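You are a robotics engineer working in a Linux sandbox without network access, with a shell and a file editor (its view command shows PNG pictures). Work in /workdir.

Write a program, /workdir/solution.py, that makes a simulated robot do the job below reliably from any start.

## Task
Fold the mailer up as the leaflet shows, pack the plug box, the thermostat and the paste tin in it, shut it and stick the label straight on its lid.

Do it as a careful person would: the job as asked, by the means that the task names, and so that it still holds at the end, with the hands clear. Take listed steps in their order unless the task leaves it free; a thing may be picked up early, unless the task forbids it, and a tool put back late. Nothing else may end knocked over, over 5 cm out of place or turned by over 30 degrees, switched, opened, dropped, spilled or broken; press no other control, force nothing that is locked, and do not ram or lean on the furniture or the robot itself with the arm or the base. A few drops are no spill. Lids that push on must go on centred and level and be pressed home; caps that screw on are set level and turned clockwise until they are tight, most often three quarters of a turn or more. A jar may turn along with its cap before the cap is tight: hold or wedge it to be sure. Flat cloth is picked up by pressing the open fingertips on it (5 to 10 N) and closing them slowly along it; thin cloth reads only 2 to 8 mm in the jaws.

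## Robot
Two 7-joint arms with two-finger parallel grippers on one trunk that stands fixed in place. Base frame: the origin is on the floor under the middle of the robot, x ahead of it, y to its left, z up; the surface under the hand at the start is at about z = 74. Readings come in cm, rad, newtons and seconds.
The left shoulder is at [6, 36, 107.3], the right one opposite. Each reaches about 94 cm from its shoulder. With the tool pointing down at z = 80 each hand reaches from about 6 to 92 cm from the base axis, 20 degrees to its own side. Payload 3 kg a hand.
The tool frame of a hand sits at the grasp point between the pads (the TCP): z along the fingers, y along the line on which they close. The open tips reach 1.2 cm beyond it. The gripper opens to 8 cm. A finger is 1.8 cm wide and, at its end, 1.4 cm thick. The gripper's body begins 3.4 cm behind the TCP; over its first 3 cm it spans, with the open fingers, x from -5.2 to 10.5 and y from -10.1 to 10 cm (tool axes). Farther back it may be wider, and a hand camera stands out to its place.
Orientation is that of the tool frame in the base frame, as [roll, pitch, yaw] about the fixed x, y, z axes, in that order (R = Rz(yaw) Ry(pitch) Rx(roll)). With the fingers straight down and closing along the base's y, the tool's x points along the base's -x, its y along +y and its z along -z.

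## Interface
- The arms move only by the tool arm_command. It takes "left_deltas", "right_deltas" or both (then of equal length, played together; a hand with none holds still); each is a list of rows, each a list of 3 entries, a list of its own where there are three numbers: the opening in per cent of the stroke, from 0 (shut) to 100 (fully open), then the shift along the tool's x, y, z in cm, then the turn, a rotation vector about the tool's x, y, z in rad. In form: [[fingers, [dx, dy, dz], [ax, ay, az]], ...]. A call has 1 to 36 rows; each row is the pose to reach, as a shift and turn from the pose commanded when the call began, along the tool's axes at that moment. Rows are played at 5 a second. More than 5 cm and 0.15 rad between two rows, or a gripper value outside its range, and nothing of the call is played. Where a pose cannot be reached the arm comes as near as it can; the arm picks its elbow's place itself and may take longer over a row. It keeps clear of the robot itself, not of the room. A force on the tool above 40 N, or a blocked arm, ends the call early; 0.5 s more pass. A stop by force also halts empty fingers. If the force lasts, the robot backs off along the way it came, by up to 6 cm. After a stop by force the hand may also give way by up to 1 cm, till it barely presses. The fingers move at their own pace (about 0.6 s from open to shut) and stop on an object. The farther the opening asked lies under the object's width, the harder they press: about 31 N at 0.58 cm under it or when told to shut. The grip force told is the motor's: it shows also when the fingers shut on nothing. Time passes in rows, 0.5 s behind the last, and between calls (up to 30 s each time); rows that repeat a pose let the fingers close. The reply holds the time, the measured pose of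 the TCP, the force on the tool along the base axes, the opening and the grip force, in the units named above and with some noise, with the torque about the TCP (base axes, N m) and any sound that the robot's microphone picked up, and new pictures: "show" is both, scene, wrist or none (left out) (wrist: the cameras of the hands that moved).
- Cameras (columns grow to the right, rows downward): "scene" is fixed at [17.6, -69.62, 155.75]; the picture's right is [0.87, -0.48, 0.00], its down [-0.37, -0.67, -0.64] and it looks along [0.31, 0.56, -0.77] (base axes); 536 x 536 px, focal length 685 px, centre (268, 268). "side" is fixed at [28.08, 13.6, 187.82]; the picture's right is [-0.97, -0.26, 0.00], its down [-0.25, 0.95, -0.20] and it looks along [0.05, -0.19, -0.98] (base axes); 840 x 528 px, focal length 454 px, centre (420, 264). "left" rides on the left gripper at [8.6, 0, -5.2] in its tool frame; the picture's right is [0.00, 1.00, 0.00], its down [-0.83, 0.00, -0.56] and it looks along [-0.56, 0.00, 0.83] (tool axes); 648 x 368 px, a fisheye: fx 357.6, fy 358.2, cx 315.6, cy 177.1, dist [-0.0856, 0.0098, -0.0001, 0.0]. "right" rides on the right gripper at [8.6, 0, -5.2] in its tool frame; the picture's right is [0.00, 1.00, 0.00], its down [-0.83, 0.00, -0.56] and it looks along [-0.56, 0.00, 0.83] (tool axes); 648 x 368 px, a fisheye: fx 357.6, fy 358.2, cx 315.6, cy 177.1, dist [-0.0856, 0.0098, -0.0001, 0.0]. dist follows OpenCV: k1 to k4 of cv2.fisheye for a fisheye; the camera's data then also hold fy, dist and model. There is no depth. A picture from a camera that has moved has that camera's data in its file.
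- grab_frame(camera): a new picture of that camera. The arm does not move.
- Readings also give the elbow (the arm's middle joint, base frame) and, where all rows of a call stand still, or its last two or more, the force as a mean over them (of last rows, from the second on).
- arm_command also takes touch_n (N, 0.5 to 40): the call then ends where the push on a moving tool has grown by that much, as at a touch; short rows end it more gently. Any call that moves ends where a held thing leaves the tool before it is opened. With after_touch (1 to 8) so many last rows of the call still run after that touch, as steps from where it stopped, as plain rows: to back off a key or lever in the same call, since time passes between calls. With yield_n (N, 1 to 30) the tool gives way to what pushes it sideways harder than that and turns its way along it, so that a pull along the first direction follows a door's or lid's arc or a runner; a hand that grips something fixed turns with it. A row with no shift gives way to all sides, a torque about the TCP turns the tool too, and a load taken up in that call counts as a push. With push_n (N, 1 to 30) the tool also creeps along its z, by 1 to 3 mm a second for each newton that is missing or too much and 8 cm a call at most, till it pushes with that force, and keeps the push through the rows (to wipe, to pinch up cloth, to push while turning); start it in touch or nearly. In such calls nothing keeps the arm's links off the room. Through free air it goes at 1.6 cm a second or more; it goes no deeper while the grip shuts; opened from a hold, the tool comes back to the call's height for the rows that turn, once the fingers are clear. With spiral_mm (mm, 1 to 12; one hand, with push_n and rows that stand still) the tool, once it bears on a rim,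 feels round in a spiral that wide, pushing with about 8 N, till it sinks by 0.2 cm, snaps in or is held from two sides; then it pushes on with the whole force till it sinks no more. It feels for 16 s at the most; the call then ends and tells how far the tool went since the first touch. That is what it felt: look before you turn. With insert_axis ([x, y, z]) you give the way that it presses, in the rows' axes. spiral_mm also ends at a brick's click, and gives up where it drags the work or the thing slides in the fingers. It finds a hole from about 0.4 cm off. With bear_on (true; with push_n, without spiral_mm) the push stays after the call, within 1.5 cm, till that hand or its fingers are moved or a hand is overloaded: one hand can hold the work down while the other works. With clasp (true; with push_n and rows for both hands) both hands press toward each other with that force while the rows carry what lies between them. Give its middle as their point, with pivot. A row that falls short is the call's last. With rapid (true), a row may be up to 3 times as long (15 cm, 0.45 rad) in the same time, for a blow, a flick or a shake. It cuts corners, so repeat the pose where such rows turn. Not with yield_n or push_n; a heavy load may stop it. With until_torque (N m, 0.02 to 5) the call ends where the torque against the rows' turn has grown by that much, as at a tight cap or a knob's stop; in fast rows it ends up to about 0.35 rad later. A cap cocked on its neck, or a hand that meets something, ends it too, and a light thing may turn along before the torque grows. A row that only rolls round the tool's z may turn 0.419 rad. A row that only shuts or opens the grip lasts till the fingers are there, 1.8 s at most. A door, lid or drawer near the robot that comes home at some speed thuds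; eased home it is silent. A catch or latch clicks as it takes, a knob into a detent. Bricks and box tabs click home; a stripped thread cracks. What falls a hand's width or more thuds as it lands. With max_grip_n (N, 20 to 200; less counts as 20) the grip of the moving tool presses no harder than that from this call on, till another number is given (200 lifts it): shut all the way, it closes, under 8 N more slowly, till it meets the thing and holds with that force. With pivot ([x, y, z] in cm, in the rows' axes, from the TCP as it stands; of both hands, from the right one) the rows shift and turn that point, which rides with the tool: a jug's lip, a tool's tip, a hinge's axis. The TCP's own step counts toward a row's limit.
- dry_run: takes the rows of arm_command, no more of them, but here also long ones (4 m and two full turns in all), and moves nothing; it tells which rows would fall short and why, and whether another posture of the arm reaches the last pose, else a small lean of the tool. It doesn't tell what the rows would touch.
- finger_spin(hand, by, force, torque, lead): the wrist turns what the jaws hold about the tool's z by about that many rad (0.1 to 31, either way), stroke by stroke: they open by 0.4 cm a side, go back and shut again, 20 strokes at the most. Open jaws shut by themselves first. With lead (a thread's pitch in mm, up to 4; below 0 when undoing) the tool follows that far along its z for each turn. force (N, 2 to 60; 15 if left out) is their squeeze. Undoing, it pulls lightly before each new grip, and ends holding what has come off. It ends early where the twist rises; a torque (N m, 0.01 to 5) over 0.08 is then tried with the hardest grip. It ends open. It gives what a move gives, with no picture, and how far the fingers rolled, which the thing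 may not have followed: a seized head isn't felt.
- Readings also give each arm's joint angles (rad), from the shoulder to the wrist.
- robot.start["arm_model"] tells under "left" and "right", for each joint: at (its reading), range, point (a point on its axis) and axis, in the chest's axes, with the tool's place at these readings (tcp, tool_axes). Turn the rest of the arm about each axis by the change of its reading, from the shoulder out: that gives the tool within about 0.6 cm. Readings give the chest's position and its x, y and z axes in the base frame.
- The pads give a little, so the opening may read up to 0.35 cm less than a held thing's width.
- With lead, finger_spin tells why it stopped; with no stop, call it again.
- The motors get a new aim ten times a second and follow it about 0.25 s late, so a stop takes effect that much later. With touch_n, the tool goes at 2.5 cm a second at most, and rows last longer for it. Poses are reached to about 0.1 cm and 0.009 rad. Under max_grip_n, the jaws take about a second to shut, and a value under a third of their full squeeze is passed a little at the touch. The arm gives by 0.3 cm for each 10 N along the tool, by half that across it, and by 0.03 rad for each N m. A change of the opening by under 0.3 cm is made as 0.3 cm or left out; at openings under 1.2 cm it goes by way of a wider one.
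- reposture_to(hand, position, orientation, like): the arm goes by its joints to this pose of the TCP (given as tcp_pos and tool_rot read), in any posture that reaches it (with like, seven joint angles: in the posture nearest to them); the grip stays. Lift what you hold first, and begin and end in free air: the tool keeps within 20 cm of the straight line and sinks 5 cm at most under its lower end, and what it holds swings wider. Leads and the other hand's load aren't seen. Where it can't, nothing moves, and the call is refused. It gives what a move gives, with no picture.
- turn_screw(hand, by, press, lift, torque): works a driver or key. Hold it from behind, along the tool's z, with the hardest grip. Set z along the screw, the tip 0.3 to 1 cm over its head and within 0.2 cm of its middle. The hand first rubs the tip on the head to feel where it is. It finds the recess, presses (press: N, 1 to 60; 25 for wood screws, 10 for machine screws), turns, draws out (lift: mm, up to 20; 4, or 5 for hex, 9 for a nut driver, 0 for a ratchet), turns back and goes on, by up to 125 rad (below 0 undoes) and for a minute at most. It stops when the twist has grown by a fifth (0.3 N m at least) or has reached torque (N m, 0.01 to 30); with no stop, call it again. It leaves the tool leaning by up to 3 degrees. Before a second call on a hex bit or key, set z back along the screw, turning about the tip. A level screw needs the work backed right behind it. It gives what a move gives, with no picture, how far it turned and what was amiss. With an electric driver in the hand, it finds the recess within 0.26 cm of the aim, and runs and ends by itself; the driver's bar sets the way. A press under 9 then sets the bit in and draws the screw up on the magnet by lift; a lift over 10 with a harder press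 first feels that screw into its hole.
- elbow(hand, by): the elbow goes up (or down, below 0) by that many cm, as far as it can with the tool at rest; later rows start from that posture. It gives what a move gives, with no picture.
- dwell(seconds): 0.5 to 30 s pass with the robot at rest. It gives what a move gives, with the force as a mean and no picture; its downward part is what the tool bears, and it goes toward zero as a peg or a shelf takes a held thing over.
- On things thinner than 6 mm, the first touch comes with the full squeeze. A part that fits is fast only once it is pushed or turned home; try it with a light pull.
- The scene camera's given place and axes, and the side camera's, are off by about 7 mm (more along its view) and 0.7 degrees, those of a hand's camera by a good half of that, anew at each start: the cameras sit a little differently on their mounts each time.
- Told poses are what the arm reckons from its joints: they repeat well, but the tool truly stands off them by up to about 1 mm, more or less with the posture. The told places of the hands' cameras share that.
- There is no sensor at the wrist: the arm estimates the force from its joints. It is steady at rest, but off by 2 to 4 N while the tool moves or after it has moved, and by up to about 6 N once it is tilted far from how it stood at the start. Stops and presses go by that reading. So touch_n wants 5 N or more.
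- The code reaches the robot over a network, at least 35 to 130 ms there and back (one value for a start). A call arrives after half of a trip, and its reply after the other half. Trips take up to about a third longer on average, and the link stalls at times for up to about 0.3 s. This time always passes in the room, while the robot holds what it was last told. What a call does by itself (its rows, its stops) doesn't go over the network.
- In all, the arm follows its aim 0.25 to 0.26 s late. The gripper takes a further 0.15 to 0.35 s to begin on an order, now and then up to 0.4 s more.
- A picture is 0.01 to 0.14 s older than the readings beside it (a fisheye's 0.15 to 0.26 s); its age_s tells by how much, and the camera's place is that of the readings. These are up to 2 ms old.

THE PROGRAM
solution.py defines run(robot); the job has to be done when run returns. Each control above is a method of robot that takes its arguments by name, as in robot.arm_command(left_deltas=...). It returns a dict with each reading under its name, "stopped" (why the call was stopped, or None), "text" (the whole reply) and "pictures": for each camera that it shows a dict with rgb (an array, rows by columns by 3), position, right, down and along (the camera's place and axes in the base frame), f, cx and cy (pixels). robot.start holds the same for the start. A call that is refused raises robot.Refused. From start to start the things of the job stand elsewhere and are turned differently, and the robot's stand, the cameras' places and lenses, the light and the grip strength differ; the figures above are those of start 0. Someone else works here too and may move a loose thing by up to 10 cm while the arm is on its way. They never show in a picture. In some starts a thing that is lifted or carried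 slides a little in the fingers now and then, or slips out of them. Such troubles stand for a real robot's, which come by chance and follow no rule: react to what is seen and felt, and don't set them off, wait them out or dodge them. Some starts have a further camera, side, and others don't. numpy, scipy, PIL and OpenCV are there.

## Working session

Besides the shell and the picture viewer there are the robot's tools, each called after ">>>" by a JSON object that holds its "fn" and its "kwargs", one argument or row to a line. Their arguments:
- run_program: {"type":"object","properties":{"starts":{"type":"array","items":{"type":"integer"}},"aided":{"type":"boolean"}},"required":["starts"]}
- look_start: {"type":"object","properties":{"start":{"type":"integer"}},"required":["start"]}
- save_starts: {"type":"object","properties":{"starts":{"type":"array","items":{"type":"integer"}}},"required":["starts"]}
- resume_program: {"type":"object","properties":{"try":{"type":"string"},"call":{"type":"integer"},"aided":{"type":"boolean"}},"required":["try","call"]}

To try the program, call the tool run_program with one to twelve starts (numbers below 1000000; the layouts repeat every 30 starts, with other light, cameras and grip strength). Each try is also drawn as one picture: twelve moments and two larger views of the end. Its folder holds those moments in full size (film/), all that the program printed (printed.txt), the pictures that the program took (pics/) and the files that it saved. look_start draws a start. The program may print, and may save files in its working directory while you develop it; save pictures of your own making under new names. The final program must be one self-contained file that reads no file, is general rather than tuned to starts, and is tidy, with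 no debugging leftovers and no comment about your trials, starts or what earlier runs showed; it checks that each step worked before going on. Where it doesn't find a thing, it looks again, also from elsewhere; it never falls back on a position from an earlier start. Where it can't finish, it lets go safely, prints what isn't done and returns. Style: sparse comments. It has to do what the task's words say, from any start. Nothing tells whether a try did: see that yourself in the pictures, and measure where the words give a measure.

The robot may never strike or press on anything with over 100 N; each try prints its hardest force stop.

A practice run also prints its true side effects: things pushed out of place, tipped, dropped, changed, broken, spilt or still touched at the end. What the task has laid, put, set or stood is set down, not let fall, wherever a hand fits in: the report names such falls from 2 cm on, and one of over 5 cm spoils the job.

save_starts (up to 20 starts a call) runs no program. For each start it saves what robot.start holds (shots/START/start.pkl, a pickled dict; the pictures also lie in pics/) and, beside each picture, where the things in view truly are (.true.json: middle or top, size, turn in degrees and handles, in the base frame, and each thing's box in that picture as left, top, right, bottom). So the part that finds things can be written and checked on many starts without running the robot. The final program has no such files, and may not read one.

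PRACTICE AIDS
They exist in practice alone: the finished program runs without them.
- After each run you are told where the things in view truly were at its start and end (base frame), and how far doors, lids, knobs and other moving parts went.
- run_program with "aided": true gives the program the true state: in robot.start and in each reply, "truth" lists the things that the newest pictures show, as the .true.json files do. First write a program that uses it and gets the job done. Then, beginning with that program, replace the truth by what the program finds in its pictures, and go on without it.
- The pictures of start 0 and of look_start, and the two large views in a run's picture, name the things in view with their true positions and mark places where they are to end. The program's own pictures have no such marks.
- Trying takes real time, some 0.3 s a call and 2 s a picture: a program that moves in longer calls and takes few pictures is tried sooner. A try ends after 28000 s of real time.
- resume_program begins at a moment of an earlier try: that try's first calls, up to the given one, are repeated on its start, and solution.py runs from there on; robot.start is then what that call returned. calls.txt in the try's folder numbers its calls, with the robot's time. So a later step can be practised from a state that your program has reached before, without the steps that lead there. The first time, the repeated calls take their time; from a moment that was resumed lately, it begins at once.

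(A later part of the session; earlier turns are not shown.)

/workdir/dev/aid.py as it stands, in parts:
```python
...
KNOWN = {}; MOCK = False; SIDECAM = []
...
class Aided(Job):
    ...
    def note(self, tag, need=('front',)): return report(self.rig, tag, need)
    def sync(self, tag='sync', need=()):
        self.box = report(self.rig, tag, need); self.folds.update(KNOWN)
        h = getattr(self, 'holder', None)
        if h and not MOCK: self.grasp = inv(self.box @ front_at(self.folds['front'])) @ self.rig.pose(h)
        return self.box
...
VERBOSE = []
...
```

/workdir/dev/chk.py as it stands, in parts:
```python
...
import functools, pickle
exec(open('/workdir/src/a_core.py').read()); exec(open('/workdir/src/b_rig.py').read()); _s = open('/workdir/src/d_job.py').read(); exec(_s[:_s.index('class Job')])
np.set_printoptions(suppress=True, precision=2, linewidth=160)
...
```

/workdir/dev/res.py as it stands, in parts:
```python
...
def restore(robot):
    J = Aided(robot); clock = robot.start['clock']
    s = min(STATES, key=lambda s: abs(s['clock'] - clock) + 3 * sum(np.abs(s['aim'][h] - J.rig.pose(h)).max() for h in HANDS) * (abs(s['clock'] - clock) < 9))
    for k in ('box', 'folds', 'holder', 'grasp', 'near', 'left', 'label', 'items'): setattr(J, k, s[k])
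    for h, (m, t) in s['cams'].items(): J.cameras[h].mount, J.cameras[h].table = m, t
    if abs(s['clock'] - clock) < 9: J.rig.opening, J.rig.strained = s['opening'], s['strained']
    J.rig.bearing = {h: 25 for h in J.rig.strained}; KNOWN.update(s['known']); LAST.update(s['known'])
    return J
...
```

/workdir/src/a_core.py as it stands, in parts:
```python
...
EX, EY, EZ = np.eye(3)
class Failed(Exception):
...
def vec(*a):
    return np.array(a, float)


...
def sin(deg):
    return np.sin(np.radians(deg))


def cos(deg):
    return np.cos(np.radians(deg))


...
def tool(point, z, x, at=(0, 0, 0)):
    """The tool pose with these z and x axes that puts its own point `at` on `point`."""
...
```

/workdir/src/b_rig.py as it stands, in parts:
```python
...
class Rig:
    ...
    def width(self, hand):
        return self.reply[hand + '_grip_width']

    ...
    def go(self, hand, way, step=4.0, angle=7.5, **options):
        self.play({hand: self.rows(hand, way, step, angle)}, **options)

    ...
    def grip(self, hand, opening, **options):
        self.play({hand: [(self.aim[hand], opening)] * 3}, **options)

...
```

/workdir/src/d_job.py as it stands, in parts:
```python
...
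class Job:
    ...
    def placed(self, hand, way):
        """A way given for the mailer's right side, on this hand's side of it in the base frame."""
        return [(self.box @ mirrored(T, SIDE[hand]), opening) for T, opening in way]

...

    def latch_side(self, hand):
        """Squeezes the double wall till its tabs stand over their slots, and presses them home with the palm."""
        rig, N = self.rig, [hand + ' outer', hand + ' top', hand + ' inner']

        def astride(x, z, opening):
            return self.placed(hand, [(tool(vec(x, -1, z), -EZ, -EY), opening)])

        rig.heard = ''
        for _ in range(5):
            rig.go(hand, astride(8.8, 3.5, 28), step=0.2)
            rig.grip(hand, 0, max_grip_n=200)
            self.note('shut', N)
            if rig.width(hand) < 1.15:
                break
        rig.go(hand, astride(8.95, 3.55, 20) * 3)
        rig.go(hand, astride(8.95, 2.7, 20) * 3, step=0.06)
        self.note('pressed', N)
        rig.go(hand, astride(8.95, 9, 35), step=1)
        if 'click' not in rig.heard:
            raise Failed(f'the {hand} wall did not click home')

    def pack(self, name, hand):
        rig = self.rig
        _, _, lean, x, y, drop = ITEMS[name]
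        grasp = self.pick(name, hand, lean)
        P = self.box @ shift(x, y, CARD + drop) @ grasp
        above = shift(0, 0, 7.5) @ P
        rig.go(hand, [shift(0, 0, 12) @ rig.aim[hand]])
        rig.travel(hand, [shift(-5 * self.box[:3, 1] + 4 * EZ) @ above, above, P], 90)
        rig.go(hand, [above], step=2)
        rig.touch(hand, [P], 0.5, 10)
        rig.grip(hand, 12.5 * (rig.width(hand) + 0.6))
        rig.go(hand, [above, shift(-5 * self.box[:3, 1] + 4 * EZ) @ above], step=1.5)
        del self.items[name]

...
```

```bash
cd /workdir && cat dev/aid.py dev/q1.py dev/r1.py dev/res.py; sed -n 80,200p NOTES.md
```

```text
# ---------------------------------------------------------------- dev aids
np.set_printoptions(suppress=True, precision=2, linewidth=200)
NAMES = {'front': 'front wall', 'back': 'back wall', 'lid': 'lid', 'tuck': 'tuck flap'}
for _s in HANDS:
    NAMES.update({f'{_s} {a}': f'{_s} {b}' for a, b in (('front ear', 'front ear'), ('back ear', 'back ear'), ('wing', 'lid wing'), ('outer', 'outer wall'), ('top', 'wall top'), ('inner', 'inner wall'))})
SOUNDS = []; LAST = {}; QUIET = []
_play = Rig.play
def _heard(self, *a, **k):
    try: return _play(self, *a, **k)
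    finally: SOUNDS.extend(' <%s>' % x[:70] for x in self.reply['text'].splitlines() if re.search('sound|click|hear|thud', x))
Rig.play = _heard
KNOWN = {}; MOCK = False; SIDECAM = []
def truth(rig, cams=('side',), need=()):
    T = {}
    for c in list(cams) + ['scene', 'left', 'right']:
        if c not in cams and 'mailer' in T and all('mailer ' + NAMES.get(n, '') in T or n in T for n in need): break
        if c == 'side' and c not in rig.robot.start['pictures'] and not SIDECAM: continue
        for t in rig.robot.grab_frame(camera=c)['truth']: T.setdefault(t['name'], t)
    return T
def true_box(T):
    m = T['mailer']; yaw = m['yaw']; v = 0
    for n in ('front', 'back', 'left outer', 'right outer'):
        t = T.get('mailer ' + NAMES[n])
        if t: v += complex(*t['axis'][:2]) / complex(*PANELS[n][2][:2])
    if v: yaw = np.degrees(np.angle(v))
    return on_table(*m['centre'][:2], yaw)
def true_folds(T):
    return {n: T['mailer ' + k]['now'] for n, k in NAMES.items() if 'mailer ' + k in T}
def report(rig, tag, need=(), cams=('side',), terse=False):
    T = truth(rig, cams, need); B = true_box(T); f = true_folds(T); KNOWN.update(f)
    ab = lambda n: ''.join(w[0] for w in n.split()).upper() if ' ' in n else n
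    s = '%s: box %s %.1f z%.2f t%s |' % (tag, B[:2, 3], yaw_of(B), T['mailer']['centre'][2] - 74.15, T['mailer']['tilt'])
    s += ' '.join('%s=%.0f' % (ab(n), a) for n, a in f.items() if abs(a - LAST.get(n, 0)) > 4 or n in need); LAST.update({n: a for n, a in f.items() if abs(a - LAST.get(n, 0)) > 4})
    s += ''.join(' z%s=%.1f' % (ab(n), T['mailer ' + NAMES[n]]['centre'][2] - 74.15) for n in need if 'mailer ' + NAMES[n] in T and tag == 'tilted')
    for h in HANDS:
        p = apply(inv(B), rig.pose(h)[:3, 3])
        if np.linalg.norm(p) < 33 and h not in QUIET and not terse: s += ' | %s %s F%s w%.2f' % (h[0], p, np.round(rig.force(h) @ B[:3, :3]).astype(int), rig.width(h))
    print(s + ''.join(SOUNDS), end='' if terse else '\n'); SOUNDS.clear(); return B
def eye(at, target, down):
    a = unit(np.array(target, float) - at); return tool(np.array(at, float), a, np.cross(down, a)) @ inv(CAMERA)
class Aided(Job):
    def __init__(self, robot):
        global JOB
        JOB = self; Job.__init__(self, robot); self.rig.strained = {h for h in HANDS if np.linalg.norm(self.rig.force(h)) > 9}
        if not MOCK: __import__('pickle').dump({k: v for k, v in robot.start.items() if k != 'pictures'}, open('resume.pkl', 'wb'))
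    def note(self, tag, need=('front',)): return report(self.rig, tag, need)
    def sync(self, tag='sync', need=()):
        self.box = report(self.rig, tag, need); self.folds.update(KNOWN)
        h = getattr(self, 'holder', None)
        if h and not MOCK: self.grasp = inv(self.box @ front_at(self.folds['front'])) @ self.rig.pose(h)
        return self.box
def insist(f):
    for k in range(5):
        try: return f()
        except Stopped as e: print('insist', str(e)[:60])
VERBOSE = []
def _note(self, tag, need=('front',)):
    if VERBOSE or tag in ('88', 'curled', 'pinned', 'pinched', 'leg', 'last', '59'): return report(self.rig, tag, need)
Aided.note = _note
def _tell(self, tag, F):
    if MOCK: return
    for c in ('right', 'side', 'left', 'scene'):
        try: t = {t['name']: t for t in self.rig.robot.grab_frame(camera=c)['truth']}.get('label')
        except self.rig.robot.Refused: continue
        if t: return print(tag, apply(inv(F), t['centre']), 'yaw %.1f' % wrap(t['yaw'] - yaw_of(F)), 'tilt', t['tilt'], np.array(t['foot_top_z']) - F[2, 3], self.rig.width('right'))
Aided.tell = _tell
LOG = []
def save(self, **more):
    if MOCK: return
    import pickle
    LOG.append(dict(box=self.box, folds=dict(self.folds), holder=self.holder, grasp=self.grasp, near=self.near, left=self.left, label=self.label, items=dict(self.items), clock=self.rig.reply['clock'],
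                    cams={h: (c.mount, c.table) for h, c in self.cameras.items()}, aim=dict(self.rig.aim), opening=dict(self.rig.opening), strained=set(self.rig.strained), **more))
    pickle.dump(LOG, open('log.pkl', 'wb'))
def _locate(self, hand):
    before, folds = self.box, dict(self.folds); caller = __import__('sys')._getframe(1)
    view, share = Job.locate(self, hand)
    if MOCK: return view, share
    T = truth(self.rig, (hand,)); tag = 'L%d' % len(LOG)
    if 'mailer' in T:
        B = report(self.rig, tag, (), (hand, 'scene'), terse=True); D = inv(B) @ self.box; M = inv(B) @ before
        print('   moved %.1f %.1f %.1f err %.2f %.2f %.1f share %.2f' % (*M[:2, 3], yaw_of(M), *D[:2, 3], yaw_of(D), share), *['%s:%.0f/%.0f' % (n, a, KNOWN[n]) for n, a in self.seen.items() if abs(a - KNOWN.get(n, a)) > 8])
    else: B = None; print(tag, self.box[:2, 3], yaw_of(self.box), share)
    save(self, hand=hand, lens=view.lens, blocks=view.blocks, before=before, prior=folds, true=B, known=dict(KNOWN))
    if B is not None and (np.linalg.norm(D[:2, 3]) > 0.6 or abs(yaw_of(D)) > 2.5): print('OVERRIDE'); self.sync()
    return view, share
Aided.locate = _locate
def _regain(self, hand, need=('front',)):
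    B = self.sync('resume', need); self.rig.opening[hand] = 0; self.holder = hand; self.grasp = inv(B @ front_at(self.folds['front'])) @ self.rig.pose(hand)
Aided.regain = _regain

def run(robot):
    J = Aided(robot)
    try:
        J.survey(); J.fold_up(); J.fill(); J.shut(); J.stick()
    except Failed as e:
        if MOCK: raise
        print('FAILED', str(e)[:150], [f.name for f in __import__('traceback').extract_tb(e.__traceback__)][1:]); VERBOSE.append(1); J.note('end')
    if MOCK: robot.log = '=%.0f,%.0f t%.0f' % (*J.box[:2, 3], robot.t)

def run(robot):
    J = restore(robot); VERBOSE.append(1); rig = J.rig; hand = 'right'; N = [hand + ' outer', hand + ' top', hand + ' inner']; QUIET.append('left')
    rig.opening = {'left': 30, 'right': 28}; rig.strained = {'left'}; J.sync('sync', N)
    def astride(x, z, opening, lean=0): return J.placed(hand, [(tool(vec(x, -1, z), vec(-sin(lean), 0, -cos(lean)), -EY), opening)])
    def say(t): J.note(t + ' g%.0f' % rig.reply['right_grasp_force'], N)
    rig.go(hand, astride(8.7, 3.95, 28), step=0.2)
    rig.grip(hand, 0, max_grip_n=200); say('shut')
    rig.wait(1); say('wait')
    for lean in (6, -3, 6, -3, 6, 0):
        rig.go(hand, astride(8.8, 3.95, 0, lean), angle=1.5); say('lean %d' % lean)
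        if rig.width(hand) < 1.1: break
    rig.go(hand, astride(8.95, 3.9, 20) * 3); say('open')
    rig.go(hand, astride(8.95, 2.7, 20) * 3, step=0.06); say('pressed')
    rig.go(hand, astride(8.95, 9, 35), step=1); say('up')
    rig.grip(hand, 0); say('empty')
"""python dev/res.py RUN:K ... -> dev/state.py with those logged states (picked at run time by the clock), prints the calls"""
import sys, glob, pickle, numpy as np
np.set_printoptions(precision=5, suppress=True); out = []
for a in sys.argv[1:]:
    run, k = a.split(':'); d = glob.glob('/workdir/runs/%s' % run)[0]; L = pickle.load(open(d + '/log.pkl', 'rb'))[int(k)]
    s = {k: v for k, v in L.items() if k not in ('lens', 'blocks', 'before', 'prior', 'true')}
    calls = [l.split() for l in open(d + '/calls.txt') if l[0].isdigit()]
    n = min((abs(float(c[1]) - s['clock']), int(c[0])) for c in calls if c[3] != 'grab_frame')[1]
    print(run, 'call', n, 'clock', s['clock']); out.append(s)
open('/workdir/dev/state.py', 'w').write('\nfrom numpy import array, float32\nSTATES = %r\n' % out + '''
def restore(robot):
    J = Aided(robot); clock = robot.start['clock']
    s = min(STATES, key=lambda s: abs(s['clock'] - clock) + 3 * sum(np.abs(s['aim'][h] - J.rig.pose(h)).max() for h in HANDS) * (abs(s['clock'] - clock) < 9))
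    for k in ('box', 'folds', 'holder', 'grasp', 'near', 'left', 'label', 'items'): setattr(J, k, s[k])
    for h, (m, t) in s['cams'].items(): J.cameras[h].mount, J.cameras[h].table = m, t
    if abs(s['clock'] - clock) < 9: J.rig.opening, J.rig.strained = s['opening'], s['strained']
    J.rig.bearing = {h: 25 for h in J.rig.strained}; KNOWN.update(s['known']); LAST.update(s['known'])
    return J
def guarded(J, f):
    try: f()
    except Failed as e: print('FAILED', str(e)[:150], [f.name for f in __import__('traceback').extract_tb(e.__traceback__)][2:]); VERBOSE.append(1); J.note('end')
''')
```

```bash
cd /workdir && cat src/c_eye.py; ls runs | tail -12; cat runs/101*/printed.txt
```

```text
# ---------------------------------------------------------------- seeing

CAMERA = tool(vec(8.6, 0, -5.2), vec(-0.56, 0, 0.83), EY)
BALL = np.array([unit(p) for p in box_points([((-1, -1, -1), (1, 1, 1))], 1)])


def viewpoint(target, azimuth, tilt, distance):
    """The tool pose from which its camera looks down on the target, tilted that far toward the azimuth."""
    d = vec(cos(azimuth), sin(azimuth), 0)
    along = -d * sin(tilt) - EZ * cos(tilt)
    return tool(target - distance * along, along, np.cross(-d, along)) @ inv(CAMERA)


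def nudge(x):
    T = shift(x[:3])
    T[:3, :3] = cv2.Rodrigues(np.radians(x[3:]))[0]
    return T


def ramp(values, low, high):
    return np.clip((values - low) / (high - low), 0, 1)


def slab(outline, low, high):
    return np.vstack([np.c_[outline[:, :2], np.full(len(outline), z)] for z in (low, high)])


SLABS = {name: slab(panel[3], 0, CARD) for name, panel in PANELS.items()}


def mailer_solids(box, folds):
    return [apply(box @ F, SLABS[name]) for name, F in panel_frames(folds).items()]


class Camera:
    """What is learnt of a hand's camera: how it sits on its mount, and the colour it gives the table."""

    def __init__(self):
        self.mount, self.table = np.eye(4), None


class View:
    """A picture from a hand's camera. `blocks` are convex solids that may hide what lies behind them."""

    def __init__(self, picture, camera, blocks):
        self.lens, self.camera, self.blocks = picture, camera, blocks
        self.told = shift(picture['position'])
        self.told[:3, :3] = np.column_stack([picture[axis] for axis in ('right', 'down', 'along')])
        self.log = np.log(cv2.GaussianBlur(np.float32(picture['rgb']), (0, 0), 0.8) + 8)
        self.clear = np.float32(picture['rgb'].max(2) > 1)
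        for block in blocks:
            near = self.local(block)
            if near[:, 2].max() > 1:
                corners = near[cv2.convexHull(self.flat(near), returnPoints=False)[:, 0]]
                corners[:, 2] = np.maximum(corners[:, 2], 1)
                rim = np.linspace(corners, np.roll(corners, -1, 0), 8, axis=1).reshape(-1, 3)
                cv2.fillPoly(self.clear, [np.int32(self.pixels(rim))], 0)
        self.clear = cv2.erode(self.clear, np.ones((9, 9), np.uint8), borderValue=0)

    def local(self, points):
        return apply(inv(self.told @ self.camera.mount), points)

    @staticmethod
    def flat(local):
        return np.float32(local[:, :2] / np.maximum(local[:, 2:], 1))

    def pixels(self, local):
        c, r = self.lens, np.hypot(local[..., 0], local[..., 1]) + 1e-9
        t = np.minimum(np.arctan2(r, local[..., 2]), 1.5)
        scale = t * np.polyval([*c['dist'][::-1], 1], t * t) / r
        return np.stack([c['cx'] + c['f'] * scale * local[..., 0], c['cy'] + c['fy'] * scale * local[..., 1]], -1) - 0.5

    def project(self, points):
        return self.pixels(self.local(points))

    @staticmethod
    def sample(image, pixels):
        return cv2.remap(image, np.float32(pixels), None, cv2.INTER_LINEAR)

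    def plan(self, image, grid):
        """The image at these points of the room, and which of them it shows."""
        pixels = self.project(grid)
        return self.sample(image, pixels), self.sample(self.clear, pixels) > 0.99

    def tint(self):
        """Log colours against those of the table."""
        return self.log - self.camera.table

    def card(self):
        red, green, blue = cv2.split(self.tint())
        return ramp(red - blue, 0.05, 0.4) * ramp(red - green, 0, 0.06)

    def hues(self):
        red, green, blue = cv2.split(self.tint())
        return {'red': ramp(red - green - np.maximum(green - blue, 0), 0.08, 0.25), 'steel': ramp(blue - red, 0, 0.1),
                'yellow': ramp(2 * green - red - blue, 0.12, 0.32), 'dark': ramp(-green, 0.2, 0.7)}

    def outline(self, solids, gap=0.5):
        """Points on the silhouette of convex solids, each as two of their corners and a share of the way between."""
        flat = self.flat(self.local(np.vstack(solids)))
        first = np.cumsum([0] + [len(s) for s in solids])
        hulls = [a + cv2.convexHull(flat[a:b], returnPoints=False)[:, 0] for a, b in zip(first, first[1:])]
        i, j = np.hstack(hulls), np.hstack([np.roll(h, -1) for h in hulls])
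        count = np.int32(np.linalg.norm(flat[j] - flat[i], axis=1) * 30 / gap + 0.5)
        share = np.hstack([(np.arange(n) + 0.5) / n for n in count if n])
        i, j = np.repeat(i, count), np.repeat(j, count)
        along = flat[j] - flat[i]
        outward = along[:, ::-1] * (1, -1) / np.linalg.norm(along, axis=1)[:, None]
        free = np.ones(len(i), bool)
        for reach in (0.003, 0.015):
            probe = flat[i] + share[:, None] * along + reach * outward
            for h in hulls:
                side, offset = np.roll(flat[h], -1, 0) - flat[h], probe[:, None] - flat[h]
                free &= (side[:, 0] * offset[..., 1] - side[:, 1] * offset[..., 0]).min(1) < 0
        return i[free], j[free], share[free, None]

    def edges(self, image, solids, reach):
        """Where the image steps down near the solids' silhouette: the points, their normals and the steps' places."""
        i, j, share = self.outline(solids)
        corners = np.vstack(solids)
        points = corners[i] + share * (corners[j] - corners[i])
        pixels = self.project(points)
        along = self.project(points + 0.01 * (corners[j] - corners[i])) - pixels
        along /= np.linalg.norm(along, axis=1)[:, None] + 1e-12
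        normal = along[:, ::-1] * (1, -1)
        offsets = np.arange(-reach - 4, reach + 5)
        lines = pixels[:, None] + offsets[:, None] * normal[:, None]
        profile = np.mean([self.sample(image, lines + k * along[:, None]) for k in (-2, 0, 2)], 0)
        seen = self.sample(self.clear, lines).min(1) > 0.99
        windows = np.lib.stride_tricks.sliding_window_view(profile, 9, axis=1)
        steps = windows @ vec(1, 1, 1, 1, 0, -1, -1, -1, -1) / 4
        best = (steps - 0.2 * np.abs(offsets[4:-4]) / reach).argmax(1)
        window = windows[np.arange(len(best)), best]
        high, low = window[:, :2].mean(1), window[:, -2:].mean(1)
        fine = ramp(window, low[:, None], np.maximum(high, low + 0.1)[:, None]).sum(1) - 4.5
        found = seen & (high - low > 0.4)
        place = (pixels * normal).sum(1) + offsets[4 + best] + fine
        return (i[found], j[found], share[found], normal[found], place[found]), seen.sum()


def fit(views, images, model, start, spread, reaches=(14, 8, 4, 3)):
    """Fits the numbers of a model, which gives convex solids, to its edges in the views.

    Returns them, their standard errors and the share of the silhouette that was found in its place."""
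    x = start = np.array(start, float)
    for reach in reaches:
        solids = model(x)
        marks, seen = zip(*(view.edges(image, solids, reach) for view, image in zip(views, images)))

        def misses(x):
            corners = np.vstack(model(x))
            return np.hstack([(view.project(corners[i] + share * (corners[j] - corners[i])) * normal).sum(1) - place
                              for view, (i, j, share, normal, place) in zip(views, marks)])

        for _ in range(3):
            miss = misses(x)
            J = np.column_stack([misses(x + 0.01 * step) - miss for step in np.eye(len(x))]) / 0.01
            for _ in range(4):
                weight = 0.2 / (1 + (miss / (0.3 * reach)) ** 2)
                H = J.T @ (J * weight[:, None]) + np.diag(np.power(spread, -2.0))
                step = -np.linalg.solve(H, J.T @ (weight * miss) + (x - start) / np.square(spread))
                x, miss = x + step, miss + J @ step
    return x, np.sqrt(np.diag(np.linalg.inv(H))), (np.abs(misses(x)) < 2).sum() / max(1, sum(seen))


def table_grid(low, high, z, pitch):
    xs, ys = np.meshgrid(np.arange(low[0], high[0], pitch), np.arange(low[1], high[1], pitch), indexing='ij')
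    return np.stack([xs, ys, np.full_like(xs, TABLE + z)], -1)


def mosaic(views, images, grid):
    """The mean of what the views show at these points, and how many of them show each."""
    plans = [view.plan(image, grid) for view, image in zip(views, images)]
    count = np.sum([seen for _, seen in plans], 0)
    total = np.sum([(plan.T * seen.T).T for plan, seen in plans], 0)
    return np.float32((total.T / np.maximum(count, 1).T).T), count


def stencil(polygons, yaw, radius, pitch):
    n = int(radius / pitch)
    out = np.zeros((2 * n + 1, 2 * n + 1), np.uint8)
    for polygon in polygons:
        points = apply(turn(EZ, yaw), polygon)[:, 1::-1] / pitch + n
        cv2.fillConvexPoly(out, np.int32(np.round(points * 16)), 1, shift=4)
    return np.float32(out)


def best_match(layers, stencils, yaws, grid):
    """The score and the pose at which the stencils, a function of the yaw, best match these layers of a plan."""
    best = -np.inf, None
    for yaw in yaws:
        score = sum(cv2.matchTemplate(layer, pattern, cv2.TM_CCORR) for layer, pattern in zip(layers, stencils(yaw)))
        k = np.unravel_index(score.argmax(), score.shape) + (np.array(grid.shape[:2]) - score.shape) // 2
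        if score.max() > best[0]:
            best = score.max(), on_table(*grid[k[0], k[1], :2], yaw)
    return best


def learn_table_colour(view):
    """The table is the commonest colour where the things lie, once the brown card is left out."""
    plan, seen = view.plan(view.log, table_grid((47, -45), (75, 52), 0, 0.5))
    colours = plan[seen]
    colours = colours[colours[:, 1] > np.median(colours[:, 1]) - 0.4]
    warmth = colours[:, 0] - colours[:, 2]
    view.camera.table = np.median(colours[np.abs(warmth - np.percentile(warmth, 25)) < 0.06], 0)


def spot_blank(views):
    """The flat blank's pose, roughly, wherever it lies."""
    grid = table_grid((-5, -65), (115, 85), CARD, 0.5)
    card, count = mosaic(views, [view.card() for view in views], grid)
    middle = vec(0, 8, 0)

    def stencils(yaw):
        inside = stencil([panel[3] - middle for panel in PANELS.values()], yaw, 30, 0.5)
        return [(2 * inside - cv2.dilate(inside, np.ones((11, 11)))) / inside.sum()]

    score, pose = best_match([np.float32((2 * card - 1) * (count > 0))], stencils, range(0, 360, 4), grid)
    return pose @ shift(-middle), score


def disc(radius):
    return np.array([(radius * cos(a), radius * sin(a), 0) for a in range(0, 360, 10)])


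def oblong(left, right, near, far):
    return np.array([(left, near, 0), (right, near, 0), (right, far, 0), (left, far, 0)])


# For each thing the height of its top and its patches there: a hue, an area and its surround, and their weights.
LOOKS = {
    'plug box': (1.8, [('red', oblong(-2.25, 0.25, -5.25, 5.25), oblong(-3, 1, -6, 6), 0.7, -0.7),
                       ('steel', oblong(0.25, 2.25, -5.25, 5.25), oblong(-0.5, 3, -6, 6), 0.4, -0.4)]),
    'paste tin': (2.4, [('yellow', disc(2.45), disc(3.2), 1, -1)]),
    'thermostat': (2.45, [('yellow', disc(1.8), disc(2.7), 2, -4), ('steel', disc(2.6), disc(3.2), 0.4, -0.4)]),
    'label': (7.5, [('dark', oblong(-3.8, 3.8, -1.5, 5.7), oblong(-5, 5, -1.5, 6.9), -1, 1)]),
}


def spot(name, view, low, high):
    """The score and the pose of the best match for a thing within this part of the table."""
    height, patches = LOOKS[name]
    hues = view.hues()
    yaws = range(0, 360, 5) if name in ('plug box', 'label') else [-90]

    def stencils(yaw):
        for _, area, surround, weight, counterweight in patches:
            inner = stencil([area], yaw, 9, pitch)
            outer = stencil([surround], yaw, 9, pitch) - inner
            yield inner * (weight / inner.sum()) + outer * (counterweight / outer.sum())

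    for pitch in (0.25, 0.07):
        grid = table_grid(np.subtract(low, 9), np.add(high, 9), height, pitch)
        layers = [np.multiply(*view.plan(hues[hue], grid)) for hue, *_ in patches]
        score, pose = best_match(layers, stencils, yaws, grid)
        low, high = pose[:2, 3] - 0.8, pose[:2, 3] + 0.8
        yaws = yaw_of(pose) + np.arange(-4, 4.1, 0.5) if len(yaws) > 1 else yaws
    if name == 'plug box' and yaw_of(pose) > 0:
        pose = pose @ turn(EZ, 180)
    return score, pose


def calibrate(views, box):
    """Finds the flat blank's pose together with the way that the cameras sit on their mounts."""
    cameras = list(dict.fromkeys(view.camera for view in views))

    def model(x):
        for camera, numbers in zip(cameras, x[3:].reshape(-1, 6)):
            camera.mount = nudge(numbers)
        return mailer_solids(on_table(*x[:3]), {})

    start = np.r_[box[:2, 3], yaw_of(box), np.zeros(6 * len(cameras))]
    spread = np.r_[3, 3, 10, np.full(6 * len(cameras), 0.4)]
    x, _, share = fit(views, [view.card() for view in views], model, start, spread, (20, 12, 6, 3, 3))
    return on_table(*x[:3]), share


def track(view, box, folds):
    """The pose and the folds of the mailer near those given, and the share of its outline that was seen there."""
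    names = list(folds)

    def model(x):
        return mailer_solids(on_table(*x[:3]), dict(zip(names, x[3:])))

    start = np.r_[box[:2, 3], yaw_of(box), list(folds.values())]
    x, _, share = fit([view], [view.card()], model, start, np.r_[1, 1, 3, np.full(len(names), 4)])
    return on_table(*x[:3]), dict(zip(names, x[3:])), share


def table_edges(views):
    """The x of the table's near edge and the y of its left one, by its dark rim."""
    grid = table_grid((20, -45), (70, 85), 0, 0.2)
    light, count = mosaic(views, [view.tint()[..., 1] for view in views], grid)
    light = np.ma.array(light, mask=count == 0)
    ahead = np.ma.median(light[:, :480], 1).filled(-9)
    rim = np.minimum(ahead[:-12], ahead[12:]) - np.where(ahead > -9, ahead, 9)[6:-6]
    near = 6 + rim[:160].argmax()
    across = np.ma.median(light[near + 15:near + 90], 0).filled(-9)
    left = 440 + np.argmax(across[440:] < across[430:-10] - 0.4)
    return grid[near, 0, 0] - 0.5, grid[0, left, 1] + 0.8
096_start1
096_start4
096_start6
096_start8
097_start4
098_start29
098_start4
098_start7
098_start8
099_start29
100_start29
101_start29
sync: box [52.7 22.4] -91.7 z-0.05 t0 |LO=19 RFE=90 RO=89 RT=98 RI=63 | r [ 8.55 -1.    4.07] F[-8  0  1] w2.40
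shut g21: box [52.7 22.2] -91.7 z-0.05 t0 |RO=89 RT=90 RI=75 | r [ 8.48 -1.    4.14] F[-7 -2  5] w1.96
wait g21: box [52.7 22.2] -91.7 z-0.05 t0 |RO=89 RT=88 RI=76 | r [ 8.49 -0.99  4.14] F[-7 -2  5] w1.94
lean 6 g21: box [52.7 22.2] -91.7 z-0.05 t0 |RO=90 RT=70 RI=106 | r [ 8.9  -0.97  4.21] F[-2 -1  6] w1.16
lean -3 g22: box [52.7 22.3] -91.7 z-0.05 t0 |RO=90 RT=70 RI=110 | r [ 9.02 -0.94  4.16] F[ 2 -5  8] w0.95
open g0: box [52.7 22.3] -91.7 z-0.05 t0 |RO=90 RT=69 RI=109 | r [ 9.09 -0.93  3.83] F[-3 -1  0] w1.63
pressed g0: box [52.7 22.3] -91.7 z-0.05 t0 |RO=90 RT=69 RI=110 | r [ 8.99 -0.87  3.59] F[ 4 -4 21] w1.63
up g0: box [52.7 22.3] -91.7 z-0.05 t0 |RO=90 RT=70 RI=109 | r [ 9.02 -0.92  8.88] F[-2  0  0] w2.65
empty g16: box [52.7 22.3] -91.7 z-0.05 t0 |RO=90 RT=70 RI=109 | r [ 9.06 -0.97  8.9 ] F[-3 -1  0] w0.00
```

```bash
cd /workdir && for r in 071 072 074; do echo == $r; tail -n 14 runs/${r}*/printed.txt | cut -c1-200; done; grep -n -i -A3 'curled' runs/098_start4/printed.txt | cut -c1-220; python - <<'E'
import json,glob
f=sorted(glob.glob('runs/101_start29/*'))
print(f)
E
```

```text
== 071
resume: box [52.5  7. ] -93.4 z-0.05 t0 |front=87 back=88 LFE=78 LBE=81 LO=18 RFE=90 RBE=90 RO=90 RT=75 RI=96 | l [-7.09 -5.56  3.14] F[ 1 -4 26] w2.40 | r [ 8.74 -1.04  4.29] F[-2 -4  4] w1.49
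open: box [52.5  7. ] -93.4 z-0.05 t0 |front=87 back=88 RO=89 RT=75 RI=91 | l [-7.09 -5.55  3.14] F[ 1 -4 26] w2.40 | r [ 8.84 -1.04  4.33] F[-2 -2  1] w2.26
low: box [52.5  7. ] -93.4 z-0.05 t0 |front=87 back=88 RO=89 RT=82 RI=86 | l [-7.09 -5.55  3.14] F[ 1 -4 26] w2.40 | r [ 8.73 -1.    3.48] F[-4 -1  2] w2.26
shut: box [52.5  7. ] -93.4 z-0.05 t0 |front=87 back=88 RO=90 RT=71 RI=109 | l [-7.12 -5.55  3.14] F[ 0 -4 26] w2.40 | r [ 8.97 -0.97  3.59] F[4 0 6] w0.91
open: box [52.5  7. ] -93.4 z-0.05 t0 |front=87 back=88 RO=90 RT=78 RI=101 | l [-7.13 -5.55  3.14] F[ 0 -3 26] w2.40 | r [ 9.01 -0.95  3.61] F[-1 -1  1] w5.63
== 072
shut: box [52.5  7. ] -93.4 z-0.05 t0 |front=87 back=88 RO=90 RT=71 RI=109 | l [-7.12 -5.55  3.14] F[ 0 -4 26] w2.40 | r [ 9.   -0.99  3.58] F[4 0 6] w0.91
open: box [52.5  7. ] -93.4 z-0.05 t0 |front=87 back=88 RO=90 RT=78 RI=101 | l [-7.13 -5.55  3.14] F[ 0 -4 26] w2.40 | r [ 9.03 -1.05  3.62] F[-2 -1  0] w1.61
down: box [52.5  7. ] -93.4 z-0.05 t0 |front=87 back=88 RO=90 RT=81 RI=99 | l [-7.13 -5.55  3.14] F[ 0 -4 26] w2.40 | r [ 8.69 -0.99  3.45] F[ 1 -2  6] w1.61 <heard: click, click>
down: box [52.5  7. ] -93.4 z-0.05 t0 |front=87 back=88 RO=90 RT=81 RI=99 | l [-7.13 -5.54  3.14] F[ 0 -3 26] w2.40 | r [ 8.68 -0.97  3.44] F[ 1 -3 10] w1.61
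down: box [52.5  7. ] -93.4 z-0.05 t0 |front=87 back=88 RO=90 RT=84 RI=95 | l [-7.13 -5.54  3.14] F[ 0 -3 26] w2.39 | r [ 8.67 -0.97  3.4 ] F[ 2 -4 13] w1.62
down: box [52.5  7. ] -93.4 z-0.05 t0 |front=87 back=88 RO=90 RT=89 RI=91 | l [-7.13 -5.54  3.14] F[ 0 -3 25] w2.39 | r [ 8.64 -0.95  3.36] F[ 3 -6 18] w1.64
clock: 447.3
left_tcp_pos: [47.4, 14.45, 77.14]
left_tool_rot: [-3.111, 0.007, 1.74]
left_wrist_force: [-2.6, -0.2, 25.3]
left_still pressing with: 25
left_torque: [0.29, -0.67, -0.01]
left_grip_width
up: box [52.5  7. ] -93.4 z-0.05 t0 |front=87 RO=90 RT=89 RI=91 | l [-7.13 -5.54  3.14] F[ 0 -4 26] w2.40 | r [ 8.77 -1.04  4.63] F[-2 -2  1] w1.61
== 074
Traceback (most recent call last):
  File "solution.py", line 874, in run
    J.roll_side('left')
    ~~~~~~~~~~~^^^^^^^^
  File "solution.py", line 764, in roll_side
    self.latch_side(hand)
    ~~~~~~~~~~~~~~~^^^^^^
  File "solution.py", line 785, in latch_side
    raise Failed(f'the {hand} wall did not click home')
<run_path>.Failed: the left wall did not click home
14:curled: box [45.9  5.9] -91.1 z-0.05 t0 |front=86 back=90 RO=89 RT=98 RI=63 | l [-7.4  -5.55  3.14] F[ 1 -3 26] w2.45 | r [ 8.42 -1.03  4.08] F[-9 -1 -2] w2.31
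15-L9: box [45.8  6.1] -91.1 z-0.05 t0 |RT=89 RI=90 <heard: click, click>   moved -0.0 0.0 -0.1 err -0.17 0.02 0.1 share 0.97
16-L10: box [45.8  6.2] -91.1 z0.05 t0 |   moved -0.1 0.0 0.1 err -0.09 0.10 0.4 share 0.99
17-88: box [45.8  6.3] -91.1 z0.05 t0 |front=89 LFE=89 LO=83 LT=6 LI=5 | l [-8.58 -1.03 14.61] F[-1  1 -2] w4.44 | r [ 6.76 -5.47  3.2 ] F[ 1  0 24] w2.38
18:curled: box [45.8  6.3] -91.1 z0.05 t0 |front=89 back=88 LO=89 LT=97 LI=64 | l [-8.57 -1.    4.1 ] F[9 0 4] w2.38 | r [ 6.72 -5.46  3.19] F[ 1 -1 24] w2.38
19-L11: box [45.6  6.2] -91.1 z-0.05 t0 |LT=89 LI=90 <heard: click, click>   moved -0.1 0.3 0.4 err -0.02 0.12 0.5 share 0.99 left back ear:90/82
20-L12: box [45.6  6.2] -91.1 z-0.05 t0 |   moved -0.0 0.1 0.5 err -0.02 0.13 0.5 share 0.98 left back ear:90/82
21-L13: box [45.9  6.1] -89.4 z-0.05 t0 |   moved -0.1 -0.2 -1.2 err -0.02 0.03 0.2 share 0.98 left back ear:90/82
['runs/101_start29/calls.txt', 'runs/101_start29/film', 'runs/101_start29/film.png', 'runs/101_start29/pics', 'runs/101_start29/printed.txt', 'runs/101_start29/resume.pkl', 'runs/101_start29/solution.py']
```

```bash
cd /workdir && cp -r src bak/src_101 && cat > dev/r1.py <<'E'

def run(robot):
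    J = restore(robot); VERBOSE.append(1); rig = J.rig; hand = 'right'; N = [hand + ' outer', hand + ' top', hand + ' inner']; QUIET.append('left')
    rig.opening = {'left': 30, 'right': 28}; rig.strained = {'left'}; J.sync('sync', N)
    def astride(x, z, opening, lean=0): return J.placed(hand, [(tool(vec(x, -1, z), vec(-sin(lean), 0, -cos(lean)), -EY), opening)])
    def say(t):
        J.note(t, ()); o, p, i = np.cumsum([KNOWN[n] for n in N])
        print('    %.1f %.1f %.1f tab %.2f %.2f' % (*[KNOWN[n] for n in N], 9.33 + 6.5 * cos(o) + .69 * cos(p) + 6.57 * cos(i), .15 + 6.5 * sin(o) + .69 * sin(p) + 6.57 * sin(i)))
    rig.heard = ''
    rig.go(hand, astride(8.7, 3.95, 28), step=0.2)
    rig.grip(hand, 0, max_grip_n=200)
    for lean in (6, -3, -7):
        rig.go(hand, astride(8.8, 3.95, 0, lean), angle=1.5); say('lean %d' % lean)
    rig.grip(hand, 20); say('open')
    for k in range(3):
        rig.go(hand, astride(8.9, 3.55, 20), step=0.1); say('low')
        rig.grip(hand, 0); say('shut')
        rig.go(hand, astride(8.9, 3.55, 0, -2), angle=1); say('lean -2')
        rig.grip(hand, 20); say('open')
        rig.go(hand, astride(8.95, 2.7, 20) * 3, step=0.06); say('pressed')
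        if 'click' in rig.heard: break
    rig.go(hand, astride(8.95, 9, 35), step=1); say('up')
E
./rs r1
```

```text
(no output)
```

>>> {"fn": "resume_program", "kwargs": {
  "try": "099_start29",
  "call": 275,
  "aided": true
}}

```text
start 29: the program ran to its end; ended at 540 s after 23 calls; force stops 0; side effects: order box front is still touched; order box left back ear is still touched; picture: runs/102_start29/film.png
truly, at the start (base frame, cm): mailer middle [50.0, 12.4, 74.1], turned -78.0 degrees; plug box middle [49.0, 54.1, 74.9], turned -129.0 degrees; mailer inside top [50.4, 12.5, 74.3], turned -78.0 degrees; thermostat middle [64.3, 46.3, 76.2], turned 93.0 degrees; paste tin middle [65.4, 38.0, 75.2], turned 115.0 degrees; label middle [69.4, -13.7, 81.5], turned -125.0 degrees; mailer right wall top middle [53.5, -3.4, 74.1], turned to 0.0 degrees (shut 90.0, open 0.0); mailer right front ear middle [43.4, -1.1, 74.1], turned to -0.0 degrees (shut 90.0, open 0.0); mailer right outer wall middle [52.7, 0.1, 74.1], turned to 0.0 degrees (shut 90.0, open 0.0); mailer right inner wall middle [54.2, -6.9, 74.1], turned to 0.0 degrees (shut 90.0, open 0.0); mailer right back ear middle [61.6, 2.9, 74.1], turned to 0.0 degrees (shut 90.0, open 0.0); mailer front wall middle [40.8, 10.4, 74.1], turned to 0.0 degrees (shut 90.0, open 0.0); mailer left inner wall middle [45.8, 31.6, 74.1], turned to 0.0 degrees (shut 90.0, open 0.0); mailer back wall middle [59.2, 14.4, 74.1], turned to -0.0 degrees (shut 90.0, open 0.0); label feeder middle [71.5, -15.2, 77.7], turned -125.0 degrees; mailer left wall top middle [46.5, 28.2, 74.1], turned to 0.0 degrees (shut 90.0, open 0.0)
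truly, at the end (base frame, cm): mailer middle [52.7, 22.3, 74.1], turned -92.0 degrees; plug box middle [49.1, 70.0, 74.9], turned 180.0 degrees; mailer inside top [53.1, 22.2, 74.3], turned -92.0 degrees; thermostat middle [59.1, 68.0, 76.2], turned 94.0 degrees; paste tin middle [65.3, 70.1, 75.2], turned 146.0 degrees; label middle [69.4, -13.7, 81.5], turned -125.0 degrees; mailer right wall top middle [52.5, 13.2, 80.7], turned to 88.5 degrees (shut 90.0, open 0.0); mailer left front ear middle [49.5, 31.7, 77.4], turned to 82.6 degrees (shut 90.0, open 0.0); mailer right inner wall middle [52.5, 13.6, 77.5], turned to 90.8 degrees (shut 90.0, open 0.0); mailer right outer wall middle [52.4, 12.9, 77.4], turned to 89.6 degrees (shut 90.0, open 0.0); mailer right front ear middle [48.9, 13.4, 77.4], turned to 89.5 degrees (shut 90.0, open 0.0); mailer front wall middle [46.4, 22.5, 77.4], turned to 87.3 degrees (shut 90.0, open 0.0); mailer left outer wall middle [53.1, 34.7, 75.2], turned to 17.9 degrees (shut 90.0, open 0.0); mailer right lid wing middle [58.8, 11.4, 86.7], turned to 0.2 degrees (shut 90.0, open 0.0); mailer left back ear middle [56.5, 31.6, 77.3], turned to 79.7 degrees (shut 90.0, open 0.0); mailer left wall top middle [53.2, 38.1, 76.3], turned to 1.0 degrees (shut 90.0, open 0.0)
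truly, parts that move: mailer right wall top turns from 90 (shut) to 0 (open) degrees: 0 at the start, 0 to 98 on the way, 88.5 at the end; mailer right front ear turns from 90 (shut) to 0 (open) degrees: -0 at the start, -0 to 90 on the way, 89.5 at the end; mailer right outer wall turns from 90 (shut) to 0 (open) degrees: 0 at the start, 0 to 90.4 on the way, 89.6 at the end; mailer right inner wall turns from 90 (shut) to 0 (open) degrees: 0 at the start, 0 to 109.4 on the way, 90.8 at the end; mailer right back ear turns from 90 (shut) to 0 (open) degrees: 0 at the start, 0 to 0 on the way, 0 at the end; mailer front wall turns from 90 (shut) to 0 (open) degrees: 0 at the start, 0 to 87.5 on the way, 87.3 at the end; mailer left inner wall turns from 90 (shut) to 0 (open) degrees: 0 at the start, 0 to 0 on the way, 0 at the end; mailer back wall turns from 90 (shut) to 0 (open) degrees: -0 at the start, -0 to 89.5 on the way, 89.5 at the end
sync: box [52.7 22.4] -91.7 z-0.05 t0 |LO=19 RFE=90 RO=89 RT=98 RI=63 | r [ 8.55 -1.    4.07] F[-8  0  1] w2.40
lean 6: box [52.7 22.2] -91.7 z-0.05 t0 |RT=70 RI=106 | r [ 8.91 -0.98  4.23] F[-1  1  6] w1.17
    89.6 70.2 105.6 tab 8.20 0.34
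lean -3: box [52.7 22.3] -91.7 z-0.05 t0 | | r [ 9.   -0.94  4.18] F[ 4 -5  9] w0.95
    90.4 70.6 109.4 tab 8.68 0.30
lean -7: box [52.7 22.3] -91.7 z-0.05 t0 |RT=77 | r [ 8.99 -0.93  4.15] F[ 1 -3  6] w1.05
    90.4 76.6 103.6 tab 8.68 0.24
open: box [52.7 22.3] -91.7 z-0.05 t0 |RI=101 | r [ 8.97 -0.91  4.13] F[-1 -2  1] w1.63
    89.7 78.3 101.0 tab 8.57 0.22
low: box [52.7 22.3] -91.7 z-0.05 t0 | | r [ 9.09 -0.95  3.59] F[-1 -1  1] w1.63
    89.7 78.8 100.5 tab 8.57 0.22
shut: box [52.7 22.2] -91.7 z-0.05 t0 | | r [ 8.96 -0.98  3.51] F[-4 -2  1] w0.92 <heard: click, click>
    89.8 79.9 100.5 tab 8.70 0.20
lean -2: box [52.7 22.2] -91.7 z0.05 t0 | | r [ 8.93 -0.97  3.52] F[-5 -1  0] w0.94
    90.4 79.9 100.4 tab 8.68 0.20
open: box [52.7 22.2] -91.7 z-0.05 t0 | | r [ 9.02 -0.95  3.54] F[-1 -1  1] w1.63
    89.6 80.2 99.1 tab 8.57 0.20
pressed: box [52.7 22.3] -91.7 z-0.05 t0 |RT=88 RI=91 | r [ 8.91 -0.92  3.41] F[-3 -4 13] w1.63
    90.0 88.5 90.9 tab 8.57 0.10
up: box [52.7 22.3] -91.7 z-0.05 t0 | | r [ 9.15 -1.02  8.96] F[-1  0  1] w2.82
    89.6 88.5 90.8 tab 8.56 0.10
```

```bash
cd /workdir && cat runs/078*/printed.txt | cut -c1-230; tail -n 22 runs/098_start4/printed.txt | cut -c1-230; grep -n -i -B1 -A3 'shut' runs/078*/calls.txt | head -20
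```

```text
resume: box [52.9  7.1] -92.9 z-0.05 t0 |tuck=82 LBE=90 LW=82 LO=90 LT=91 LI=88
rim: box [52.9  7.1] -92.9 z-0.05 t0 |front=90 back=89 lid=-14 RT=92 RI=88 | l [-10.08  -7.63   7.56] F[ 0 -7 19] w7.88
held: box [52.9  7.1] -92.9 z-0.05 t0 |lid=-14 | l [-10.08  -7.63   7.56] F[ 0 -7 19] w7.88
42: box [53.  7.] -93.4 z-0.05 t0 |lid=39 tuck=82 LW=87 RW=88 | l [-10.19  -7.8    7.52] F[ 1 -4 18] w7.93 | r [ 2.55 -4.16 14.42] F[-2  0  2] w8.00
51: box [52.9  7. ] -94.0 z-0.05 t0 |lid=48 tuck=100 LW=88 RW=88 | l [-10.12  -7.77   7.53] F[ 1 -4 20] w7.93 | r [ 2.56 -2.89 13.14] F[-2 -1  4] w4.76
59: box [52.9  7. ] -94.0 z-0.05 t0 |lid=56 tuck=118 LW=88 RW=88 | l [-10.12  -7.76   7.53] F[ 1 -4 19] w7.94 | r [ 2.52 -2.33 11.19] F[-2 -1  5] w4.94
69: box [52.9  7. ] -94.0 z-0.05 t0 |lid=65 tuck=110 LW=89 RW=88 | l [-10.07  -7.74   7.51] F[ 0 -4 22] w7.93 | r [ 2.51 -2.29  9.52] F[-2 -4  8] w6.66
down: box [52.9  7. ] -94.0 z-0.05 t0 |lid=86 tuck=93 LW=89 RW=89 RO=90 | l [-10.1   -7.72   7.51] F[ 0 -4 20] w7.93 | r [ 2.61 -3.03  8.18] F[-1 -4  6] w7.94
off: box [52.9  7. ] -94.0 z-0.05 t0 |lid=74 tuck=101 LW=89 RW=89 | l [-10.1   -7.71   7.51] F[ 1 -3 19] w7.94 | r [ 2.18 -4.01 11.75] F[-2 -1  1] w5.86
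pressed: box [52.9  7. ] -94.0 z-0.05 t0 |lid=92 tuck=88 LW=89 RW=89 | l [-10.07  -7.69   7.5 ] F[ 0 -3 19] w7.94 | r [ 2.16 -3.87  7.63] F[ 1 -4 11] w0.00
shut: box [52.9  7. ] -94.0 z-0.05 t0 |lid=91 tuck=88 LW=89 RW=89 | l [-10.1   -7.69   7.5 ] F[ 0 -1 19] w7.98 | r [ 2.09 -3.95 10.18] F[ 0 -1  0] w0.00
end: box [52.9  7. ] -94.0 z-0.05 t0 |
curled: box [45.8  6.3] -91.1 z0.05 t0 |front=89 back=88 LO=89 LT=97 LI=64 | l [-8.57 -1.    4.1 ] F[9 0 4] w2.38 | r [ 6.72 -5.46  3.19] F[ 1 -1 24] w2.38
L11: box [45.6  6.2] -91.1 z-0.05 t0 |LT=89 LI=90 <heard: click, click>   moved -0.1 0.3 0.4 err -0.02 0.12 0.5 share 0.99 left back ear:90/82
L12: box [45.6  6.2] -91.1 z-0.05 t0 |   moved -0.0 0.1 0.5 err -0.02 0.13 0.5 share 0.98 left back ear:90/82
L13: box [45.9  6.1] -89.4 z-0.05 t0 |   moved -0.1 -0.2 -1.2 err -0.02 0.03 0.2 share 0.98 left back ear:90/82
L14: box [45.9  6.1] -89.4 z-0.05 t0 |   moved -0.0 0.0 0.2 err -0.03 0.02 0.2 share 0.98 left back ear:90/82
L15: box [45.9  6.1] -89.4 z-0.05 t0 |   moved -0.0 0.0 0.2 err -0.11 0.06 -0.2 share 0.98 left back ear:90/82
pinched: box [45.9  6.1] -89.4 z-0.05 t0 |lid=-1 RW=-0 | l [ -8.85 -10.77   3.43] F[-3 -2 25] w2.45 | r [12.27  6.42 15.3 ] F[-1 -1  0] w0.28
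L16: box [46.  6.] -89.4 z-0.05 t0 |RW=84   moved -0.2 -0.0 -0.2 err -0.16 -0.05 -0.0 share 0.98 left back ear:90/82
L17: box [46.  6.] -89.4 z-0.05 t0 |   moved -0.2 -0.0 -0.0 err -0.09 0.14 0.5 share 1.00 left back ear:90/82
pinched: box [46.   6.1] -89.4 z-0.05 t0 |lid=-1 LW=0 | l [-12.52   6.39  15.37] F[-2 -1  2] w0.28 | r [  8.74 -10.84   3.44] F[ 2 -2 24] w2.31
L18: box [46.   6.1] -89.4 z-0.05 t0 |lid=-15 tuck=82 LW=83   moved 0.0 0.1 0.5 err -0.11 0.13 -0.3 share 0.99 left back ear:90/82
L19: box [46.1  6.1] -89.4 z-0.05 t0 |   moved -0.1 0.0 -0.3 err -0.03 0.07 0.0 share 0.99 left back ear:90/82
59: box [46.   6.2] -88.9 z-0.05 t0 |lid=54 tuck=118 LW=88 RW=89 | l [-2.42 -2.14 11.42] F[ 0 -1  4] w5.04 | r [10.   -7.57  7.59] F[ 1 -2 20] w7.98
L20: box [46.8  6. ] -92.9 z-0.05 t0 |lid=71 tuck=101   moved -0.1 -0.6 3.4 err -0.04 0.03 0.2 share 1.00 left back ear:90/82 tuck:90/101 lid:90/71
hard [0.14 1.91 1.9 ] yaw 0.5 tilt 3 [0.  3.8] 0.03
off [ 0.06  3.18 10.4 ] yaw 0.5 tilt 74 [ 4.9 15.9] 0.03
above [0.12 4.41 9.2 ] yaw -0.3 tilt 75 [ 3.7 14.7] 0.03
laid [0.14 1.81 1.9 ] yaw -0.3 tilt 2 [0.1 3.8] 0.03
pinned [0.25 1.72 1.9 ] yaw -0.3 tilt 1 [0.  3.7] 0.03
free [0.21 0.51 0.1 ] yaw -0.3 tilt 0 [0.  0.3] 2.03
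pressed [ 0.21  0.51 -0.1 ] yaw -0.3 tilt 2 [-0.3  0.1] 0.0
L21: box [46.4  6. ] -93.4 z-0.05 t0 |lid=91 tuck=88   moved -0.1 0.4 0.8 err -0.15 0.07 0.3 share 0.87 left back ear:90/82
```

```bash
cd /workdir && python - <<'E'
s=open('src/d_job.py').read()
a=s.index('    def latch_side'); b=s.index('    def pack(')
s=s[:a]+'''    def latch_side(self, hand):
        """Squeezes and rocks the double wall till its tabs slip into their slots, and presses them home with the palm."""
        rig, N = self.rig, [hand + ' outer', hand + ' top', hand + ' inner']

        def astride(x, z, opening, lean=0):
            return self.placed(hand, [(tool(vec(x, -1, z), vec(-sin(lean), 0, -cos(lean)), -EY), opening)])

        rig.heard = ''
        for _ in range(4):
            rig.go(hand, astride(8.7, 3.95, 28), step=0.2)
            rig.grip(hand, 0, max_grip_n=200)
            for _ in range(3):
                rig.go(hand, astride(8.8, 3.95, 0, 6) + astride(8.8, 3.95, 0, -7), angle=1.5)
                self.note('rocked', N)
                if rig.width(hand) < 1.15:
                    break
            rig.grip(hand, 20)
            rig.go(hand, astride(8.9, 3.55, 20), step=0.1, angle=2)
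            rig.grip(hand, 0)
            rig.grip(hand, 20)
            rig.go(hand, astride(8.95, 2.7, 20) * 3, step=0.06)
            self.note('pressed', N)
            if 'click' in rig.heard:
                return rig.go(hand, astride(8.95, 9, 35), step=1)
        raise Failed(f'the {hand} wall did not click home')

'''+s[b:]
open('src/d_job.py','w').write(s)
E
ls runs/098_start4/ runs/098_start4/film; ls start0 start0/pics
```

```text
runs/098_start4/:
calls.txt
film
film.png
log.pkl
pics
printed.txt
resume.pkl
solution.py

runs/098_start4/film:
00_0s.png
01_100s.png
02_304s.png
03_442s.png
04_519s.png
05_644s.png
06_793s.png
07_856s.png
08_883s.png
09_983s.png
10_1167s.png
11_1203s.png
start0:
pics

start0/pics:
000_left.json
000_left.png
000_right.json
000_right.png
000_scene.json
000_scene.png
000_side.json
000_side.png
```

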